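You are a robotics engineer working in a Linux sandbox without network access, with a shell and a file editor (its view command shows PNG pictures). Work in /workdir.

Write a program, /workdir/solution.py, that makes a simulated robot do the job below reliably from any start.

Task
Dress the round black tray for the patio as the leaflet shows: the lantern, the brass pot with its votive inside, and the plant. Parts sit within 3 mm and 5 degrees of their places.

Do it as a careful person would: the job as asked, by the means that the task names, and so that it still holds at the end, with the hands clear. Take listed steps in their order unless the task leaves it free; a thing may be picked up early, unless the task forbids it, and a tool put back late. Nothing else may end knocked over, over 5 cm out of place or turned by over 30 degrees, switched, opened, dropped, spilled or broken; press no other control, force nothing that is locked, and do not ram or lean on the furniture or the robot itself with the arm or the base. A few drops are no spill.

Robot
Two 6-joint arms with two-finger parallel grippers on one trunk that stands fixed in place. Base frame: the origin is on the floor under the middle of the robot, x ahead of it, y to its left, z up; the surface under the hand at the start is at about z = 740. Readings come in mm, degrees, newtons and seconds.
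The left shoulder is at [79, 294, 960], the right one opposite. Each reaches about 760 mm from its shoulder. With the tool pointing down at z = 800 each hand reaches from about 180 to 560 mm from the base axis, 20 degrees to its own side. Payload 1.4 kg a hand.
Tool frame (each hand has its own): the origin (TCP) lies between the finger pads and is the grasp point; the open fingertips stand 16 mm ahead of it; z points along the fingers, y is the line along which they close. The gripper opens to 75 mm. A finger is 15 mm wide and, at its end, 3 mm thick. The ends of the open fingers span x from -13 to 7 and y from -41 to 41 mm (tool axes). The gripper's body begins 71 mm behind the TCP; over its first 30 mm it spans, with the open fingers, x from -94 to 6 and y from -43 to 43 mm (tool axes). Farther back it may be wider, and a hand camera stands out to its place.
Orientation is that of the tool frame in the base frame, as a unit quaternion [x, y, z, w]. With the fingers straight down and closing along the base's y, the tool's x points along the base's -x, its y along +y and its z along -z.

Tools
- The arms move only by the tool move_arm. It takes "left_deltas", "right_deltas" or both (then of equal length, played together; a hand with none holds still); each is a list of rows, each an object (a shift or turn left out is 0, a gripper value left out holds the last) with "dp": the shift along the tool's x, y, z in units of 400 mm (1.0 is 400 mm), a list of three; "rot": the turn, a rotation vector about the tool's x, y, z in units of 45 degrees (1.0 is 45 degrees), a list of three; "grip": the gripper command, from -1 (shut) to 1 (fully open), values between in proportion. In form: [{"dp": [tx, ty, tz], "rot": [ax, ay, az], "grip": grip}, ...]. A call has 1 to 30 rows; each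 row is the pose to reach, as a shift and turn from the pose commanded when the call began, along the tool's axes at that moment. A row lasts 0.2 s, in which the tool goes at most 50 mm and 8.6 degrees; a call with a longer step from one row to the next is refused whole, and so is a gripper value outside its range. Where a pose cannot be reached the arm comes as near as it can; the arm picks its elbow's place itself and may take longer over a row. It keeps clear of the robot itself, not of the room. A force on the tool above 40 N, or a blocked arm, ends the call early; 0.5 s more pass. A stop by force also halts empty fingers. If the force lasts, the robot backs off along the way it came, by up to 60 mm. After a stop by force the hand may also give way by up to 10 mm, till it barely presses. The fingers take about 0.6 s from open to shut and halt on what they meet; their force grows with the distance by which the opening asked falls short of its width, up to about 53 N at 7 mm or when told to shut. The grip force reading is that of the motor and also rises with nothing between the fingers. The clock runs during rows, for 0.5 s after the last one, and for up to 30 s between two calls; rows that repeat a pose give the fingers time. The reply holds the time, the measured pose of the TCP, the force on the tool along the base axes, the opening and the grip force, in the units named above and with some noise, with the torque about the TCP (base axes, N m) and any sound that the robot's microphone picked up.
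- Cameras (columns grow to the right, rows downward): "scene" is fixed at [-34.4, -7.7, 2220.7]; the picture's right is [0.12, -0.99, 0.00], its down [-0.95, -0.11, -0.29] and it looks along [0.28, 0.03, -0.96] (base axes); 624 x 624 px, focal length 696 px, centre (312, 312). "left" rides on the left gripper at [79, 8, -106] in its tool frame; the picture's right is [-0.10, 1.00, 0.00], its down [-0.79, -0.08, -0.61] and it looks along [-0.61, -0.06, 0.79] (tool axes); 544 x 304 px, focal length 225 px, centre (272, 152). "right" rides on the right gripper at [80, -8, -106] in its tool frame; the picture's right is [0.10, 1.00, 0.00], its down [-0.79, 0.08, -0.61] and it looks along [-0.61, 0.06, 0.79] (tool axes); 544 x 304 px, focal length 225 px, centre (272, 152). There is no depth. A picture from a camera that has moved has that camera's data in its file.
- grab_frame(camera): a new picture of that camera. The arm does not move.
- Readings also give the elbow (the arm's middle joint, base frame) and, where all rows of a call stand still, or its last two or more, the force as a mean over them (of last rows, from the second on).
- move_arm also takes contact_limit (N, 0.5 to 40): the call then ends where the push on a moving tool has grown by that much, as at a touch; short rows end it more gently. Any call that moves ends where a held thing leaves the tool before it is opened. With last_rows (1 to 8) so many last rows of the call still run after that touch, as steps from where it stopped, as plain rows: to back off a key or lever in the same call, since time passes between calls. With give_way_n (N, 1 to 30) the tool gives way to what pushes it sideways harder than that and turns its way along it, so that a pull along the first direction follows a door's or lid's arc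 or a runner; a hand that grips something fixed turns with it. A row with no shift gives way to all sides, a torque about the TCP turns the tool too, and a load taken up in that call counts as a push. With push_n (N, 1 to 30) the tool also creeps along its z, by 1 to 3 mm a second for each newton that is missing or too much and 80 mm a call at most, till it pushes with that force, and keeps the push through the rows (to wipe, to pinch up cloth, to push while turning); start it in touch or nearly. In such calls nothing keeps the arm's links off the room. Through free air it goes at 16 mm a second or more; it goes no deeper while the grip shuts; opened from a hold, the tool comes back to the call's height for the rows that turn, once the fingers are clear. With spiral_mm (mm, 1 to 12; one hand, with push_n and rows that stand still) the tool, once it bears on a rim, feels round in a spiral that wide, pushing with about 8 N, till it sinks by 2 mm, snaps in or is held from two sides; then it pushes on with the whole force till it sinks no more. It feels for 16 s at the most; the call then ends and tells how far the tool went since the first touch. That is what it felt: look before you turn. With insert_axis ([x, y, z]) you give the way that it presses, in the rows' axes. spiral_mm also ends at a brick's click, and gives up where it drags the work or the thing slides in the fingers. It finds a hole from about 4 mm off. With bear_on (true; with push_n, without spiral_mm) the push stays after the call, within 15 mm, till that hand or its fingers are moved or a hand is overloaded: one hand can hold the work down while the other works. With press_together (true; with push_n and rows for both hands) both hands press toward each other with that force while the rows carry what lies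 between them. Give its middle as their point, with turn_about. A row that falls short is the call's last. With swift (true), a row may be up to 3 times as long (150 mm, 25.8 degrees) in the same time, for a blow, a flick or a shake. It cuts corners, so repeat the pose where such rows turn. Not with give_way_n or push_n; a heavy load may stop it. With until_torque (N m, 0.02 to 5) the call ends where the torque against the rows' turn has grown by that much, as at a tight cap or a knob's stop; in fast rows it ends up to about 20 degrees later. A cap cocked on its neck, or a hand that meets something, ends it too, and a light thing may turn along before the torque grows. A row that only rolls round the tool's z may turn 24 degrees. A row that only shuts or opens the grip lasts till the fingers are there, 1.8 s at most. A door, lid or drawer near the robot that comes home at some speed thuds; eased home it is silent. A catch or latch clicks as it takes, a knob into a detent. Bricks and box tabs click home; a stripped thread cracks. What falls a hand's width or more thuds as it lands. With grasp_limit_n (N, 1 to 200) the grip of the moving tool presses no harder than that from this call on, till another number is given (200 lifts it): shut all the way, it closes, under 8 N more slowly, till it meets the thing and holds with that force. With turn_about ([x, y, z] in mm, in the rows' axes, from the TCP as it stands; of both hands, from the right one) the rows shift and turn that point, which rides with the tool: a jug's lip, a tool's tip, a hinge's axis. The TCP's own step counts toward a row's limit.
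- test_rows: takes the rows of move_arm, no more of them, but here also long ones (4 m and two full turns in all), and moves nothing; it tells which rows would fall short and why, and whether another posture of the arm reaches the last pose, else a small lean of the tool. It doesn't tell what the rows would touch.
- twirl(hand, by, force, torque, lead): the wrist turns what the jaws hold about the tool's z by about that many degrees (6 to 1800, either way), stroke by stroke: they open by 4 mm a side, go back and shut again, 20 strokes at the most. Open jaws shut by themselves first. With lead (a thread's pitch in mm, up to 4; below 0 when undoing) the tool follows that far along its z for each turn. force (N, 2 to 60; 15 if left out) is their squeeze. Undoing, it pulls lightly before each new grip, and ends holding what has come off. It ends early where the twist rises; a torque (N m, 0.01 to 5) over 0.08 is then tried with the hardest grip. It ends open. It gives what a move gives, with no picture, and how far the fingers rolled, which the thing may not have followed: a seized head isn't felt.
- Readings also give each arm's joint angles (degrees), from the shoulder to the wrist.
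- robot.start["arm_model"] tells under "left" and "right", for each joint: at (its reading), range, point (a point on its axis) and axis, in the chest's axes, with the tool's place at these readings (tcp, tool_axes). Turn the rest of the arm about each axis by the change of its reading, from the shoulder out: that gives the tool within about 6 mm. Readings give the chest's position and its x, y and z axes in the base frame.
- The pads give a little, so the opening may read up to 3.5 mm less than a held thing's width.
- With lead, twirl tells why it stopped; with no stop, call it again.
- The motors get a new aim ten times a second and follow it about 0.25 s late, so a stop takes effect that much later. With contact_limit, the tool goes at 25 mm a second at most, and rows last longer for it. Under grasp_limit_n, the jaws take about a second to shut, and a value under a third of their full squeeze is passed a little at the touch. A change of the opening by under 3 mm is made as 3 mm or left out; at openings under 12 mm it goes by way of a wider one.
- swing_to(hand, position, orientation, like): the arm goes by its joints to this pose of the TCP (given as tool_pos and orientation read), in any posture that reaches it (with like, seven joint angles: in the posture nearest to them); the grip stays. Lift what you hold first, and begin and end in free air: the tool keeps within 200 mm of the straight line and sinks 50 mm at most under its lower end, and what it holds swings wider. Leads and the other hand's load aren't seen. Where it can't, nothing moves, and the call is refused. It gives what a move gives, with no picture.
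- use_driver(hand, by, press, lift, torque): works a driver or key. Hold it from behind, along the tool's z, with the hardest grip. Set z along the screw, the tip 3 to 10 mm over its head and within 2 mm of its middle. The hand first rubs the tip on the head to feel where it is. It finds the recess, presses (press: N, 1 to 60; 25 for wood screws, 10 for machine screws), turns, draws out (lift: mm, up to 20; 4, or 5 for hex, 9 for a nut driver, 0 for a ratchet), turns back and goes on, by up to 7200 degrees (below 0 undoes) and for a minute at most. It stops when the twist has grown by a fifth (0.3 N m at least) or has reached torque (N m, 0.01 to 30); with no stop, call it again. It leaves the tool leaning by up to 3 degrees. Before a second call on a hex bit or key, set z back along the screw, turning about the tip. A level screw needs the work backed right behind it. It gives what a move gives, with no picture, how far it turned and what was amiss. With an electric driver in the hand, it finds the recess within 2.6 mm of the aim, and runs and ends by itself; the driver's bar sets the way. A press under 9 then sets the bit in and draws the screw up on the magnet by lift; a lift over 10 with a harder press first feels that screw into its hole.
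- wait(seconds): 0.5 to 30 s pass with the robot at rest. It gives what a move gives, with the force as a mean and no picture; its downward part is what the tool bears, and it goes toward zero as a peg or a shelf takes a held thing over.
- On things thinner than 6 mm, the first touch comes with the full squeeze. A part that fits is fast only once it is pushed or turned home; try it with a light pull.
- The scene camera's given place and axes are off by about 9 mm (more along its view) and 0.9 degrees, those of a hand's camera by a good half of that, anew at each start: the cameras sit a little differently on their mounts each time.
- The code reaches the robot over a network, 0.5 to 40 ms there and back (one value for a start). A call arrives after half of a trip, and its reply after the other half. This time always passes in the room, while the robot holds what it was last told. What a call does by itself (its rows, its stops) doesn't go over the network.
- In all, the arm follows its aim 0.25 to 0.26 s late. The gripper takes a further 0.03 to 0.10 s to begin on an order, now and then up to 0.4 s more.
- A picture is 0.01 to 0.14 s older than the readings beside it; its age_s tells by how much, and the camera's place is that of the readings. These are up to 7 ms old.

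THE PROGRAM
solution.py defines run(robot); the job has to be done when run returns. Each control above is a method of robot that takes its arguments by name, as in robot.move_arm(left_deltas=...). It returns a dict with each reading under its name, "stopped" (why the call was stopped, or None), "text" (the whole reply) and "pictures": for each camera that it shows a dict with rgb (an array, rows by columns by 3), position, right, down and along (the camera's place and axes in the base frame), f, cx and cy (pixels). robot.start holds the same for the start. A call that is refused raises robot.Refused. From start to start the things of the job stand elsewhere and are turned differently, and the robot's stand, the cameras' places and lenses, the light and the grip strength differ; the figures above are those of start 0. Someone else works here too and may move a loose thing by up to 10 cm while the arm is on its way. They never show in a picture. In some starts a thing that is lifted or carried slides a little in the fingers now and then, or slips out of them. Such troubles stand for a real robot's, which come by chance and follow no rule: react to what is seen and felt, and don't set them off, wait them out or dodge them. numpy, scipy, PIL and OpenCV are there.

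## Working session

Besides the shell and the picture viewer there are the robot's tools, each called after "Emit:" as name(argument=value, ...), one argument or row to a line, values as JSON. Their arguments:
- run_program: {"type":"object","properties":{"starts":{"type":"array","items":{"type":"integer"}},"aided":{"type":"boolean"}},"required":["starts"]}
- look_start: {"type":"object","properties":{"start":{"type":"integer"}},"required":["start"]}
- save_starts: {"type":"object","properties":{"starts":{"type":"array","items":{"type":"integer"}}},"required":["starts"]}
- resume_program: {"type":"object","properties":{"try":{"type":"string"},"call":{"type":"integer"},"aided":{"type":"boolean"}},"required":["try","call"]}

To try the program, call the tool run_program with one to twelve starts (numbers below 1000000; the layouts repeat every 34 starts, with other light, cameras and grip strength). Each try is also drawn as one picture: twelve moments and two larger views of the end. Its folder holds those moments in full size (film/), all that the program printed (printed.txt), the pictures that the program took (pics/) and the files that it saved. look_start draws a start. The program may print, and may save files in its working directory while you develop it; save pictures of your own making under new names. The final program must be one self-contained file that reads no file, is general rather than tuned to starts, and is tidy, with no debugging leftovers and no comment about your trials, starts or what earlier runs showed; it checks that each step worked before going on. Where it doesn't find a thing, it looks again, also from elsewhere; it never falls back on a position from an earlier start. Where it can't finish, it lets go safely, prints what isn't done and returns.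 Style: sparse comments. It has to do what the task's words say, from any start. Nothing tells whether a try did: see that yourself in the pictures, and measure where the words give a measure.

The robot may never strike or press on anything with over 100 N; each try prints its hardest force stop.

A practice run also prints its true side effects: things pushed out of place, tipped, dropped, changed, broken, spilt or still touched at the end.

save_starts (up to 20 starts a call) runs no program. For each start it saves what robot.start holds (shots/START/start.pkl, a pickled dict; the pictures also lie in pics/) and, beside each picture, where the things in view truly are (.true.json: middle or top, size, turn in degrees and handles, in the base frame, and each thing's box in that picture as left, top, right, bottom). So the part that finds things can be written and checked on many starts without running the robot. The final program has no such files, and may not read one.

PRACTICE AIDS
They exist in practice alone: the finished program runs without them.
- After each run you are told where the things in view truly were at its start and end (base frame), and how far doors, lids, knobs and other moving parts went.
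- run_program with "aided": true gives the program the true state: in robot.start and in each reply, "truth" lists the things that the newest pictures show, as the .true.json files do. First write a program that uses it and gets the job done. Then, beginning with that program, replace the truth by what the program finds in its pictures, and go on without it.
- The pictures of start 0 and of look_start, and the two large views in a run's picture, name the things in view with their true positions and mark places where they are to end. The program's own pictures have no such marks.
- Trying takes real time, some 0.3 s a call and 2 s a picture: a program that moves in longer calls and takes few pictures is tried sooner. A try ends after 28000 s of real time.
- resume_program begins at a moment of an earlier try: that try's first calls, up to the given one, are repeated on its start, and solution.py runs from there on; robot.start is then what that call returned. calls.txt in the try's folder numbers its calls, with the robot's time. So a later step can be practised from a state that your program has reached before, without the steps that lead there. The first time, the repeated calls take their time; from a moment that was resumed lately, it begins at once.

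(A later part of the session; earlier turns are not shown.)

```bash
cd /workdir; cat src/a_geom.py src/b_shapes.py src/c_arm.py
```

```text
"""Dress the patio tray as its leaflet shows.

Both arms calibrate themselves from their hand cameras while they work: one Kalman filter holds
the arms' errors and the poses of all parts, and is fed by the parts' outlines in the pictures.
Lengths are in mm, angles in radians, poses are 4 x 4 matrices.
"""
import itertools

import cv2
import numpy as np
from scipy.linalg import block_diag
from scipy.spatial.transform import Rotation

RAD = np.pi / 180
TABLE = 740.
X, Y, Z = 0, 1, 2
norm = np.linalg.norm


class Trouble(Exception):
    """A step did not work out."""


# ---------------------------------------------------------------- poses

def spin(axis, angle):
    angle = np.asarray(angle, float)
    i, j = (axis + 1) % 3, (axis + 2) % 3
    T = np.tile(np.eye(4), angle.shape + (1, 1))
    T[..., i, i] = T[..., j, j] = np.cos(angle)
    T[..., j, i] = np.sin(angle)
    T[..., i, j] = -T[..., j, i]
    return T


def shift(x=0., y=0., z=0.):
    p = np.stack(np.broadcast_arrays(x, y, z), -1)
    T = np.tile(np.eye(4), p.shape[:-1] + (1, 1))
    T[..., :3, 3] = p
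    return T


def pose(R, p):
    T = np.tile(np.eye(4), np.broadcast_shapes(np.shape(R)[:-2], np.shape(p)[:-1]) + (1, 1))
    T[..., :3, :3], T[..., :3, 3] = R, p
    return T


def inverse(T):
    R = T[..., :3, :3].swapaxes(-1, -2)
    return pose(R, -(R @ T[..., :3, 3:])[..., 0])


def carry(T, points):
    return points @ T[..., :3, :3].swapaxes(-1, -2) + T[..., None, :3, 3]


def turn(vector):
    return Rotation.from_rotvec(vector).as_matrix()


def nudged(T, step):
    """T shifted and turned about its own origin, along its parent's axes."""
    step = np.asarray(step, float)
    return pose(turn(step[..., 3:]) @ T[..., :3, :3], T[..., :3, 3] + step[..., :3])


def gap(A, B):
    """The step that nudges B to A."""
    R = A[:3, :3] @ B[:3, :3].T
    return np.r_[A[:3, 3] - B[:3, 3], Rotation.from_matrix(R).as_rotvec()]


def along(axis, origin):
    """A pose whose z is this axis, with its y level."""
    return shift(*origin) @ spin(Z, np.arctan2(axis[Y], axis[X])) @ spin(Y, np.arccos(np.clip(axis[Z], -1, 1)))


def lever(offset):
    """Maps a step about one point to the same step about a point this far from it."""
    M = np.eye(6)
    M[:3, 3:] = np.cross(np.eye(3), offset).T
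    return M


def both(R):
    return block_diag(R[:3, :3], R[:3, :3])


def unit(v):
    return v / np.maximum(norm(v, axis=-1, keepdims=True), 1e-9)


def wrap(angle, period=2 * np.pi):
    return (angle + period / 2) % period - period / 2


def sigmas(mm, degrees):
    return np.r_[np.broadcast_to(mm, 3), np.broadcast_to(degrees, 3) * RAD]


def grid(*axes):
    return [a.ravel() for a in np.meshgrid(*axes, indexing='ij')]


# ---------------------------------------------------------------- kinematics

OFFSET, UPPER, FORE, WRIST, CRANK = 20., 264., 252.24, 74., 13.76 * RAD
TCP = np.array([44., 0., 166.3])
LOW = np.array([-130, -84, 7, -85.5, -85.5, -115]) * RAD
HIGH = np.array([130, 114, 171, 85.5, 85.5, 115]) * RAD


def chain(shoulder, q):
    """The tool's pose, and a point on and the axis of each joint."""
    swing = spin(Z, q[..., 0])
    out, side, up = (swing[..., :3, k] for k in range(3))
    pitch = q[..., 1] + q[..., 2] + q[..., 3]
    points = [shoulder + 0 * out, shoulder + OFFSET * out]
    for length, a in ((UPPER, q[..., 1]), (FORE, q[..., 1] + q[..., 2] - CRANK), (WRIST, pitch)):
        points.append(points[-1] + length * (out * np.sin(a)[..., None] + up * np.cos(a)[..., None]))
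    link = swing @ spin(Y, pitch)
    T = link @ spin(X, -q[..., 4]) @ spin(Z, q[..., 5])
    T[..., :3, 3] = points[-1] + T[..., :3, :3] @ TCP
    axes = [up, side, side, side, -link[..., :3, 0], T[..., :3, 2]]
    return T, np.stack(points + points[-1:], -2), np.stack(axes, -2)


def joints_for(shoulder, T):
    """Joint angles for tool poses; NaN where they are too far."""
    w = T[..., :3, 3] - T[..., :3, :3] @ TCP - shoulder
    swing = np.arctan2(w[..., Y], w[..., X])
    M = spin(Z, -swing) @ T
    pitch = np.arctan2(M[..., 0, 2], M[..., 2, 2]) % (2 * np.pi)
    u = np.hypot(w[..., X], w[..., Y]) - OFFSET - WRIST * np.sin(pitch)
    v = w[..., Z] - WRIST * np.cos(pitch)
    c = (u * u + v * v - UPPER ** 2 - FORE ** 2) / (2 * UPPER * FORE)
    bend = np.arccos(np.where(abs(c) <= 1, c, np.nan))
    lift = np.arctan2(u, v) - np.arctan2(FORE * np.sin(bend), UPPER + FORE * c)
    return np.stack([swing, lift, bend + CRANK, pitch - lift - bend - CRANK,
                     np.arcsin(np.clip(M[..., 1, 2], -1, 1)), np.arctan2(M[..., 1, 0], M[..., 1, 1])], -1)


def within(q, spare=0.):
    return ((q > LOW + spare) & (q < HIGH - spare) & (q[..., 2:3] > 24 * RAD + spare)).all(-1)


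def load_lever(points, axes, spot):
    """Torque at each joint (N m) from one kilogram at this spot."""
    return (np.cross(spot[..., None, :] - points, [0, 0, -9.8e-3]) * axes).sum(-1)


def own_weight(points, axes):
    p = [points[..., k, :] for k in range(5)]
    lumps = ((1.2, (p[1] + p[2]) / 2, 2), (1., (p[2] + p[3]) / 2, 3), (.5, p[3], 3), (.9, p[4] + 60 * axes[..., 5, :], 5))
    return sum(kg * load_lever(points, axes, spot) * (np.arange(6) < last) for kg, spot, last in lumps)


class Belief:
    """The joint covariance of all that is estimated. Each owner takes its corrections by nudge()."""

    def __init__(self):
        self.P = np.zeros((0, 0))
        self.owners = []

    def add(self, owner, sigma):
        self.owners.append(owner)
        self.P = block_diag(self.P, np.diag(np.square(sigma)))
        return np.arange(len(self.P) - len(sigma), len(self.P))

    def reset(self, index, sigma):
        self.P[index] = self.P[:, index] = 0
        self.loosen(index, sigma)

    def loosen(self, index, sigma, axes=None):
        noise = np.diag(np.square(sigma))
        self.P[np.ix_(index, index)] += noise if axes is None else axes @ noise @ axes.T

    def remap(self, index, J):
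        self.P[index] = J @ self.P
        self.P[:, index] = self.P @ J.T

    def fuse(self, measure, H):
        """measure() gives what is still unexplained and its Jacobian; H is its information."""
        total = np.zeros(len(self.P))
        for _ in range(3):
            left, J = measure()
            PJ = self.P @ J.T
            gain = PJ @ np.linalg.solve(np.eye(len(H)) + H @ J @ PJ, H)
            step = gain @ (left + J @ total) - total
            total += step
            for owner in self.owners:
                owner.nudge(step[owner.index])
        self.P -= gain @ PJ.T
        self.P = (self.P + self.P.T) / 2


# ---------------------------------------------------------------- shapes

FOCAL, CENTRE, WIDTH, HEIGHT = 224.7, np.array([271.5, 151.5]), 544, 304
TINTS = np.float32([[1, -.5, -.5], [-1, -.5, -.7], [.5, -.5, 1], [.15, 0, 1], [0, 1, -.6], [0, -1, .1]])
PALE, DARK, BRASS, GOLD, PINK, GREEN = range(6)
ALL, NEAR, FAR = 0, 1, -1
IN, OUT, EITHER = 1, -1, 0


class Shape:
    """A profile, revolved about z or drawn out along y, and the edges that show in a picture.

    rings: radius, height, tint, the side that has the tint, the arc that shows[, centre x, y].
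    walls: radius and height at both ends, tint. lines: two ends, tint; the tint lies to the left.
    """
    PAD, CELL = 40., .5

    def __init__(self, profile, rings=(), walls=(), lines=(), depth=None, paint=(), kg=0., tip=False, give=0.):
        self.profile = np.array(profile, float)
        self.rings, self.walls, self.lines, self.depth, self.paint, self.kg = rings, walls, lines, depth, paint, kg
        self.tip, self.give = tip, give
        self.radius, self.height = abs(self.profile[:, 0]).max(), self.profile[:, 1].max()
        self.span = np.sqrt(self.radius ** 2 + self.height ** 2 / 4 + (depth or 0) ** 2 / 4)
        self.corner = np.array([-self.radius, 0]) - self.PAD
        cells = ((np.array([self.radius, self.height]) + self.PAD - self.corner) / self.CELL).astype(int)
        solid = np.zeros(cells[::-1] + 1, np.uint8)
        for side in (1,) if depth else (1, -1):
            cv2.fillPoly(solid, [np.int32(np.round((self.profile * [side, 1] - self.corner) / self.CELL))], 1)
        self.field = (cv2.distanceTransform(1 - solid, cv2.DIST_L2, 5)
                      - cv2.distanceTransform(solid, cv2.DIST_L2, 5) + solid) * self.CELL
        if depth:
            self.skin = np.array([(x, y, z) for x, z in subdivide(self.profile, 40) for y in np.linspace(-depth / 2, depth / 2, 15)])
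        else:
            hull = cv2.convexHull(np.float32(np.vstack([self.profile, self.profile * [0, 1]])))[:, 0]
            rim = subdivide(self.profile if self.profile[1, 0] < 5 else np.vstack([hull, hull[:1]]), 22)
            self.skin = np.vstack([circle(r, z, np.linspace(0, 2 * np.pi, int(r / 3) + 4)[1:]) for r, z in rim if r > 2])

    def distance(self, p):
        across = p[..., X] if self.depth else np.hypot(p[..., X], p[..., Y])
        u, v = (across - self.corner[0]) / self.CELL + .5, (p[..., Z] - self.corner[1]) / self.CELL + .5
        i, j = np.clip(u, 0, self.field.shape[1] - 1), np.clip(v, 0, self.field.shape[0] - 1)
        d = self.field[j.astype(int), i.astype(int)] + .7 * self.CELL * np.maximum(abs(u - i), abs(v - j))
        return np.maximum(d, abs(p[..., Y]) - self.depth / 2) if self.depth else d

    def edges(self, T, plain=False):
        """Points, directions, tints and sides of the edges that face a camera; T is the pose it sees."""
        eye = inverse(T)[:3, 3]
        bearing, rows = np.arctan2(eye[Y], eye[X]), []

        def count(length, middle, most):
            return int(np.clip(length * FOCAL / norm(eye - middle) / 3, 4, most))

        def add(points, way, tint, side):
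            rows.append(np.c_[points, way + 0 * points, np.tile([tint, side], (len(points), 1))])

        for r, z, tint, side, arc, *centre in self.rings:
            if plain and centre:
                continue
            middle = np.r_[centre or (0, 0), z]
            a = bearing + np.linspace(0, 2 * np.pi, max(10, count(2 * np.pi * r, middle, 140)), endpoint=False)
            out = circle(1, 0, a)
            sight = unit(eye - middle - r * out)
            keep = (sight[:, Z] > .2) & (arc * (sight * out).sum(1) >= 0)
            add((middle + r * out)[keep], np.cross([0, 0, 1], out[keep]), tint, side)
        for r0, z0, r1, z1, tint in self.walls:
            aside = np.hypot(eye[X], eye[Y])
            if aside > 1.5 * max(r0, r1):
                length = np.hypot(r1 - r0, z1 - z0) * aside / norm(eye - [0, 0, z1])
                f = np.linspace(0, 1, count(length, [0, 0, z1], 30))[:, None]
                for side in (1, -1):
                    a = bearing + side * np.arccos(r0 / aside)
                    ends = circle(r0, z0, a), circle(r1, z1, a)
                    add(ends[0] + f * (ends[1] - ends[0]), side * unit(ends[1] - ends[0]), tint, IN)
                if self.tip:
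                    across = circle(1, 0, bearing + np.pi / 2)
                    down, a = np.cross(across, unit(eye)), np.linspace(-1.1, 1.1, 6)[:, None]
                    down *= -np.sign(down[Z])
                    add([0, 0, r0] + r0 * (down * np.cos(a) + across * np.sin(a)), across * np.cos(a) - down * np.sin(a), tint, IN)
        for a, b, tint in self.lines:
            a, b = np.array(a, float), np.array(b, float)
            n = count(norm(b - a), (a + b) / 2, 40)
            add(a + (np.arange(n)[:, None] + .5) / n * (b - a), unit(b - a), tint, IN)
        return np.vstack(rows)

    def sketch(self, round_one):
        """A few of the edges, as seen from above and, for a round shape, from the side of its x."""
        eye = np.array([200., 0, 400] if round_one else [0, 0, 500.])
        edges = self.edges(shift(*-eye), True)
        edges = edges[~self.hides(edges[:, :3], eye, 2., -.8)]
        return edges[::len(edges) // 40 + 1]

    def hides(self, points, eye, start, skin):
        """Which of these points, given in its own frame, it hides from the eye."""
        sight = unit(eye - points)
        middle = [0, 0, self.height / 2] - points
        nearest = (middle * sight).sum(1)
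        hidden = (norm(middle - nearest[:, None] * sight, axis=1) < self.span) & (nearest > -self.span)
        if hidden.any():
            t = np.maximum(nearest[hidden] - self.span, start)[:, None] + np.arange(0, 2 * self.span, max(1.5, 2 * skin))
            inside = self.distance(points[hidden, None] + sight[hidden, None] * t[..., None]) < skin
            hidden[hidden] = (inside & (t < norm(eye - points[hidden], axis=1)[:, None])).any(1)
        return hidden


def circle(r, z, a):
    return np.stack([r * np.cos(a), r * np.sin(a), z + 0 * a], -1)


def subdivide(points, step):
    points = np.asarray(points, float)
    parts = [np.linspace(a, b, int(norm(b - a) / step) + 1, endpoint=False) for a, b in zip(points, points[1:])]
    return np.vstack(parts + [points[-1:]])


def outline(corners, tint):
    return [(a, b, tint) for a, b in zip(corners, corners[1:])]


HOLES = circle(34.6, 78.1, (45 + 90 * np.arange(4)) * RAD)
SOCKETS = circle(56.6, 40., (45 + 90 * np.arange(4)) * RAD)
FINGER = np.array([[-42, 0, -37.9], [-16.7, 0, 1.6], [-4.5, 0, 15.4], [5.7, 0, 15.3], [7.2, 2.1, 14.1],
                   [9.3, 5.7, -15.4], [12.5, 18.1, -53.8], [17.4, 15.1, -63.2]])
OPEN = 75.

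SHAPES = {
    'tray': Shape(
        [(0, 0), (159.5, 0), (161, 19.5), (157.5, 19.5), (156, 6), (0, 6)],
        [(160.7, 18, DARK, IN, FAR), (159, 3.5, DARK, IN, NEAR), (155, 8.3, PALE, IN, FAR)],
        paint=[(130, 6, 'black'), (60, 6, 'black')]),
    'lantern base': Shape(
        [(0, 0), (56, 0), (59.5, 4), (59.5, 15.5), (55.3, 15.5), (55.3, 7), (28.2, 7), (28.2, 27.5), (24, 27.5), (24, 7), (0, 7)],
        [(59.25, 15.3, PALE, IN, ALL), (55.15, 14.7, PALE, OUT, FAR), (28.2, 27.3, PALE, IN, ALL), (24, 27, PALE, OUT, ALL)],
        paint=[(52, 10, 'white'), (35, 10, 'white'), (4, 20, 'white')], kg=.15),
    'candle': Shape(
        [(0, 0), (23, 0), (23, 79.5), (4, 78), (3, 90), (0, 90)],
        [(22.4, 79.5, PALE, IN, FAR), (22.9, 1.3, PALE, IN, NEAR)], [(23, 6, 23, 76, PALE)],
        paint=[(14, 79, 'cream'), (14, 40, 'cream'), (14, 5, 'cream')], kg=.08),
    'sleeve': Shape(
        [(48.2, 0), (54, 0), (54, 149.5), (48.2, 149.5), (48.2, 0)],
        [(54.1, 149.2, PALE, IN, ALL), (48.2, 149.4, PALE, OUT, ALL), (53.8, .9, PALE, IN, NEAR)], [(54, 5, 54, 145, PALE)],
        paint=[(51, 149, 'white')], kg=.2),
    'lantern lid': Shape(
        [(0, 0), (47, 0), (47, 6), (55, 6), (55, 10.5), (41, 15), (40, 21), (9, 25), (11, 27), (11, 42.5), (0, 42.5)],
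        [(55.3, 10.2, PALE, IN, ALL), (40.1, 20.7, PALE, IN, NEAR), (41.2, 16.8, PALE, OUT, NEAR),
         (11.4, 41, PALE, OUT, FAR), (10.9, 26.3, PALE, OUT, NEAR)],
        paint=[(48, 12, 'white'), (30, 22, 'white'), (5, 42, 'black')], kg=.1),
    'pot': Shape(
        [(0, 0), (42, 0), (52, 16), (52.5, 61.5), (48.6, 61.5), (48.6, 20), (41, 4.5), (23, 4.5), (23, 12), (21, 12), (21, 4.5), (0, 4.5)],
        [(52.3, 61.3, BRASS, IN, ALL), (48.6, 61.3, BRASS, OUT, ALL), (41.4, 5, BRASS, IN, FAR),
         (22.1, 12, BRASS, OUT, FAR), (20.4, 5.6, BRASS, IN, FAR)],
        paint=[(46, 60, 'brass'), (25, 30, 'brass')], kg=.2),
    'votive': Shape(
        [(0, 0), (20, 0), (20, 43.5), (17.5, 43.5), (17.5, 37), (0, 37)],
        [(19.8, 43, PINK, IN, FAR), (17.8, 37.3, PALE, IN, FAR), (17.6, 43, PALE, IN, NEAR), (19.5, .8, PINK, IN, NEAR)],
        [(20, 4, 20, 40, PINK)], paint=[(18.5, 42, 'pink'), (7, 40, 'cream')], kg=.05),
    'pot lid': Shape(
        [(0, 0), (47.5, 0), (47.5, 5), (52.3, 5), (52.3, 9.5), (30, 21), (5, 27), (8, 31), (8, 44), (0, 44.5)],
        [(52.1, 9.5, GOLD, IN, ALL), (6.7, 42.5, BRASS, IN, ALL)],
        paint=[(45, 12, 'brass'), (22, 22, 'brass')], kg=.1),
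    'planter': Shape(
        [(0, 0), (53, 0), (56.3, 97), (51.1, 97), (51.1, 77.5), (0, 77.5)],
        [(56.6, 96.7, PALE, IN, ALL), (51.1, 96.6, PALE, OUT, ALL)]
        + [(r, z, PALE, side, ALL, x, y) for x, y, z in HOLES for r, side in ((7.05, IN), (4.05, OUT))],
        paint=[(53.8, 97, 'white'), (12, 80, 'moss')], kg=.4),
    'sprig': Shape(
        [(0, 0), (3.5, 2), (3.5, 62), (17, 72), (22, 90), (22, 118), (12, 136), (0, 138)],
        walls=[(3.5, 5, 3.5, 55, GREEN)], kg=.02, tip=True, give=4),
    'block': Shape(
        [(-55, 0), (55, 0), (55, 40), (-55, 40)], depth=110,
        lines=outline([(55, 55, 40), (-55, 55, 40), (-55, -55, 40), (55, -55, 40), (55, 55, 40)], PALE),
        rings=[(4.3, z, PALE, OUT, ALL, x, y) for x, y, z in SOCKETS],
        paint=[(48, 40, 'white'), (20, 40, 'white')]),
    'leaflet': Shape(
        [(0, 0), (193, 0), (193, 4), (134, 4), (134, 265)], depth=420,
        lines=outline([(80, 210, 158), (0, 210, 1), (0, -210, 1), (80, -210, 158)], PALE)),
    'hand': Shape(
        [(0, 0), (9, 0), (9, 9)],
        lines=outline((FINGER + [0, OPEN / 2, 0])[::-1], DARK) + outline((FINGER + [0, OPEN / 2, 0]) * [1, -1, 1], DARK)),
}


# ---------------------------------------------------------------- arms

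MOUNTS = {'left': (-28.441, -31.367, 91.766), 'right': (-30.581, -27.72, 81.083)}
ZERO, WOBBLE, LASH, FLEX, FOOT, LENS = (slice(6 * k, 6 * k + 6) for k in range(6))
WOBBLE_SIZE = np.array([.06, .06, .07, .12, .12, .1]) * RAD
STIFFNESS = np.array([80., 80, 80, 10, 10, 10])
FINGER_CUTS = ((16, -4.5, 6, 2.5), (9, -10, 7.5, 3), (1, -17, 8, 3.8), (-8, -23, 9, 5), (-17, -29, 9.5, 6.3),
               (-28, -36, 10.5, 10), (-40, -48, 11.5, 14), (-52, -68, 12.5, 18), (-62, -94, 14, 18))
FINGER_DOTS = np.array([(x, y, z) for z, back, front, thick in FINGER_CUTS
                        for x in np.linspace(back, front, int((front - back) / 22) + 2) for y in (0, thick)])
BODY_BALLS = np.array([(x, y, -76, 15) for x in (-76, -44, -8) for y in (-30, 0, 30)]
                      + [(-44, 0, z, 33) for z in (-100, -130, -160, -185)] + [(-80, 0, -100, 16)]
                      + [(x, 0, -118, 10) for x in (5, 25, 45, 62)] + [(85, 0, -115, 26)], float)


def hand_dots(opening):
    finger = FINGER_DOTS + [0, opening / 2, 0]
    return np.vstack([BODY_BALLS[:, :3], finger, finger * [1, -1, 1]])


class Friction:
    """Learns how far each joint's command has to lead the joint."""

    def __init__(self):
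        self.x = np.r_[np.zeros(6), .33, .45, .3, 1, 1, 1, 0, -.03, -.04, 0, -.5, 0, 0, .125, .16, .35, .1, 0, 0]
        self.P = np.diag(np.r_[[.12] * 6, .08, [.15] * 5, 0, .02, .02, .2, .3, 0, 0, .025, .025, .2, .2, 0, 0] ** 2)

    @staticmethod
    def terms(way, torque, per_kg):
        diagonal = [np.eye(6) * v[..., None] for v in (1 + 0 * way, way, torque, way * abs(torque))]
        return np.concatenate(diagonal + [-(per_kg / STIFFNESS / RAD)[..., None]], -1)

    def expect_load(self, kg):
        self.x[-1] = kg
        self.P[-1] = self.P[:, -1] = 0
        self.P[-1, -1] = (kg / 2) ** 2

    def learn(self, terms, lead, travel):
        self.P[:6, :6] += np.diag(np.full(6, .02 ** 2 + .07 ** 2 * min(travel, 1)))
        noise = .17 ** 2 + (lead - terms @ self.x) ** 2 / 6
        gain = self.P @ terms.T @ np.linalg.inv(terms @ self.P @ terms.T + np.diag(noise))
        self.x += gain @ (lead - terms @ self.x)
        self.P -= gain @ terms @ self.P


class Arm:
    """One arm: where it truly is, and moves that make up for its friction."""

    def __init__(self, job, name):
        self.job, self.name, self.side = job, name, 1 if name == 'left' else -1
        self.shoulder = np.array([60., 300. * self.side, 960.])
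        self.error = np.zeros(36)
        self.error[LASH] = np.array([-.17, -.07, -.03, -.07, -.09, -.08]) * RAD
        self.error[FLEX] = np.array([0, .07, .05, .7, 1., 0]) * RAD
        self.error[FOOT] = sigmas((9, 0, -3), (0, -1, 0))
        self.index = job.belief.add(self, np.r_[
            np.array([.8, .8, .8, 2.5, 1.5, 1.5]) * RAD, WOBBLE_SIZE, np.full(6, .05 * RAD),
            np.array([0, .06, .08, .3, .4, 0]) * RAD, sigmas((7, 2, 3), (.4, .6, 0)), sigmas((4.5, 3, 6), .45)])
        start = job.robot.start
        self.q = self.command = self.reading(start)
        self.width, self.opening = start[name + '_width'], OPEN
        camera = np.r_[start['pictures'][name]['position'], 1]
        self.mount = pose(turn(np.array(MOUNTS[name]) * RAD), (inverse(chain(self.shoulder, self.q)[0]) @ camera)[:3])
        self.lash = np.zeros(6)
        self.friction = Friction()
        self.held = None
        self.hand_looks = 0

    def nudge(self, step):
        self.error += step

    def reading(self, reply):
        a, s = reply[self.name + '_joint angles'], -self.side
        q = np.array([s * a[0], a[1], a[3], a[4], s * (90 - a[5]), s * a[6]]) * RAD
        T, points, axes = chain(self.shoulder, q)
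        J = np.cross(axes, T[:3, 3] - points).T
        return q + J.T @ np.linalg.solve(J @ J.T + 30 ** 2 * 20 * np.eye(3), reply[self.name + '_tool_pos'] - T[:3, 3])

    def torques(self, q):
        T, points, axes = chain(self.shoulder, q)
        spot = self.held.T @ [0, 0, self.held.shape.height / 2, 1] if self.held else np.array([0, 0, 0, 1.])
        per_kg = load_lever(points, axes, (T @ spot)[..., :3])
        return own_weight(points, axes) + (self.held.shape.kg if self.held else 0) * per_kg, per_kg

    def slack(self, q, lash):
        e = self.error
        return e[ZERO] + e[WOBBLE] + e[LASH] * lash + e[FLEX] * self.torques(q)[0]

    def footing(self):
        return nudged(shift(*self.shoulder), self.error[FOOT]) @ shift(*-self.shoulder)

    def links(self, q, lash=0.):
        T, points, axes = chain(self.shoulder, q + self.slack(q, lash))
        foot = self.footing()
        return foot @ T, carry(foot, points), axes @ foot[:3, :3].T

    def balls(self, q, opening):
        """Centres and radii of balls that cover the links and the hand, and the tool's pose."""
        T, points, axes = self.links(q)
        links = [points[..., k, :] * (1 - f) + points[..., k + 1, :] * f
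                 for k, steps in ((1, (.45, .7)), (2, (0, .2, .4, .6, .8)), (3, (0,))) for f in steps]
        links.append(points[..., 4, :] + 55 * axes[..., 4, :])
        radii = np.r_[np.full(len(links) - 1, 46.), 38, BODY_BALLS[:, 3], np.zeros(2 * len(FINGER_DOTS))]
        return np.concatenate([np.stack(links, -2), carry(T, hand_dots(opening))], -2), radii, T

    def tool(self):
        return self.links(self.q, self.lash)[0]

    def lens(self):
        return nudged(self.mount, self.error[LENS])

    def camera(self):
        return self.tool() @ self.lens()

    def solve(self, T, lash=0.):
        """The readings at which the tool truly has these poses."""
        bent = joints_for(self.shoulder, inverse(self.footing()) @ T)
        return bent - self.slack(bent - self.slack(bent, lash), lash)

    def jacobian(self, spot, with_lens=False):
        """How a spot that rides on the tool, or on the camera, depends on all estimates."""
        T, points, axes = self.links(self.q, self.lash)
        joints = np.c_[np.cross(axes, spot - points), axes].T
        lens = lever(spot - (T @ self.lens())[:3, 3]) @ both(T) * with_lens
        J = np.zeros((6, len(self.job.belief.P)))
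        J[:, self.index] = np.hstack([joints, joints, joints * self.lash, joints * self.torques(self.q)[0],
                                      lever(spot - points[0]), lens])
        return J

    def moved(self, q, via=()):
        """Follows the play in the joints to a new reading, and lets the local calibration fade."""
        for step in np.diff([self.q, *via, q], axis=0):
            self.lash = np.clip(self.lash + step / (.2 * RAD), -1, 1)
        keep = np.exp(-norm(q - self.q) / (35 * RAD))
        P, index = self.job.belief.P, self.index[WOBBLE]
        P[index] *= keep
        P[:, index] *= keep
        self.job.belief.loosen(index, WOBBLE_SIZE * np.sqrt(1 - keep ** 2))
        self.error[WOBBLE] *= keep
        self.q = q

    def send(self, commands, opening=None, **limits):
        """Plays joint commands, one to a row. False if the robot cut them short."""
        if opening is not None:
            self.opening = opening
        commands = np.clip(commands, LOW - 2.2 * RAD, HIGH + 2.2 * RAD)
        for first in range(0, len(commands), 30):
            part = commands[first:first + 30]
            steps = inverse(chain(self.shoulder, self.command)[0]) @ chain(self.shoulder, part)[0]
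            turns = Rotation.from_matrix(steps[:, :3, :3]).as_rotvec() / (45 * RAD)
            rows = [{'dp': (T[:3, 3] / 400).tolist(), 'rot': w.tolist(), 'grip': 2 * self.opening / OPEN - 1}
                    for T, w in zip(steps, turns)]
            self.reply = self.job.robot.move_arm(**{self.name + '_deltas': rows}, **limits)
            self.command, self.width = part[-1], self.reply[self.name + '_width']
            short = any('out of reach' in key for key in self.reply)
            if short or self.reply['stopped']:
                dbg('CUT', self.name, self.reply['text'][:300], [k for k in self.reply if 'reach' in k])
                self.command = self.reading(self.reply)
                return False
        return True

    def play(self, path, opening=None, touching=False, hold=1):
        """Follows joint readings, one to a row, with the commands leading by the friction."""
        path = np.vstack([self.q, path])
        steps = np.diff(path, axis=0)
        way = np.sign(steps) * (abs(steps).sum(0) > .08 * RAD)
        way = np.vstack([way[:1], way])
        for k in range(1, len(way)):
            way[k] = np.where(abs(steps[k - 1]) > .003 * RAD, way[k], way[k - 1])
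        commands = path + Friction.terms(way, *self.torques(path)) @ self.friction.x * RAD
        rows = [self.command]
        for u in commands:
            size = gap(*chain(self.shoulder, np.array([u, rows[-1]]))[0])
            n = int(max(norm(size[:3]) / 46, norm(size[3:]) / (8 * RAD))) + 1
            rows.extend(np.linspace(rows[-1], u, n + 1)[1:])
        done = self.send(rows[1:] + rows[-1:] * hold, opening)
        q = self.reading(self.reply)
        run = np.where(np.logical_and.accumulate((way[1:] == way[-1])[::-1])[::-1], steps, 0).sum(0)
        ran = way[-1] * (run + q - path[-1]) > .15 * RAD
        self.moved(q, [q - run - q + path[-1]] if done and len(steps) > 1 and (abs(run - steps.sum(0)) > .1 * RAD).any() else ())
        if not done:
            raise Trouble(f'the {self.name} arm was stopped')
        if not touching:
            terms = Friction.terms(way[-1], *self.torques(q))
            self.friction.learn(terms[ran], (self.command - q)[ran] / RAD, norm(path[-1] - path[0]))
        dbg('play', self.name[0], len(rows), 'q', q / RAD, 'err', (q - path[-1]) / RAD, 'way', way[-1].astype(int), level=2)

    def travel(self, legs, speed=40., opening=None, touching=False):
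        """Runs along legs of closely spaced joint readings, easing in and out of each."""
        path = []
        for leg in legs:
            T = chain(self.shoulder, leg)[0]
            length = np.maximum(norm(np.diff(T[:, :3, 3], axis=0), axis=1), norm(np.diff(leg, axis=0), axis=1) * 330)
            way = np.r_[0, np.cumsum(length + 1e-9)]
            pace = np.minimum(np.arange(int(way[-1] / speed) + 3) + 1, 3.)
            f = np.cumsum(np.minimum(pace, pace[::-1]))
            path.append(np.column_stack([np.interp(f / f[-1] * way[-1], way, joint) for joint in leg.T]))
        self.play(np.vstack(path), opening, touching)

    def line(self, goal, start=None):
        """Joint readings along the straight line to a tool pose."""
        start = self.tool() if start is None else start
        step = gap(goal, start)
        n = int(max(norm(step[:3]) / 12, norm(step[3:]) / (4 * RAD))) + 2
        return self.solve(nudged(start, np.linspace(0, 1, n)[:, None] * step))

    def glide(self, goal, speed=2., touching=False):
        """A slow straight move that ends as exactly at a tool pose as the joints allow."""
        start, end = self.tool(), self.solve(goal, self.lash)
        end = self.solve(goal, np.clip(self.lash + (end - self.q) / (.2 * RAD), -1, 1))
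        step = gap(goal, start)
        f = np.linspace(0, 1, int(np.clip(max(norm(step[:3]), 200 * norm(step[3:])) / speed, 3, 26)) + 1)[:, None]
        path = self.solve(nudged(start, f * step))
        if not np.isfinite(path).all() or not within(end, -2 * RAD):
            raise Trouble(f'the {self.name} arm cannot reach that far')
        self.play((path + (1 - f) * (self.q - path[0]) + f * (end - path[-1]))[1:], touching=touching)

    def grip(self, opening, newtons=200):
        """Sets the fingers, with the joints relaxed to the middle of their friction."""
        rest = self.q + Friction.terms(np.zeros(6), *self.torques(self.q)) @ self.friction.x * RAD
        done = self.send(np.linspace(self.command, rest, 3)[[1, 2, 2, 2, 2, 2]], opening, grasp_limit_n=newtons)
        for _ in range(8 * (opening == 0)):
            before = self.width
            done = done and self.send(np.array([rest] * 3))
            if before - self.width < .4:
                break
        self.moved(self.reading(self.reply))
        if not done:
            raise Trouble(f'the {self.name} hand was stopped')
```

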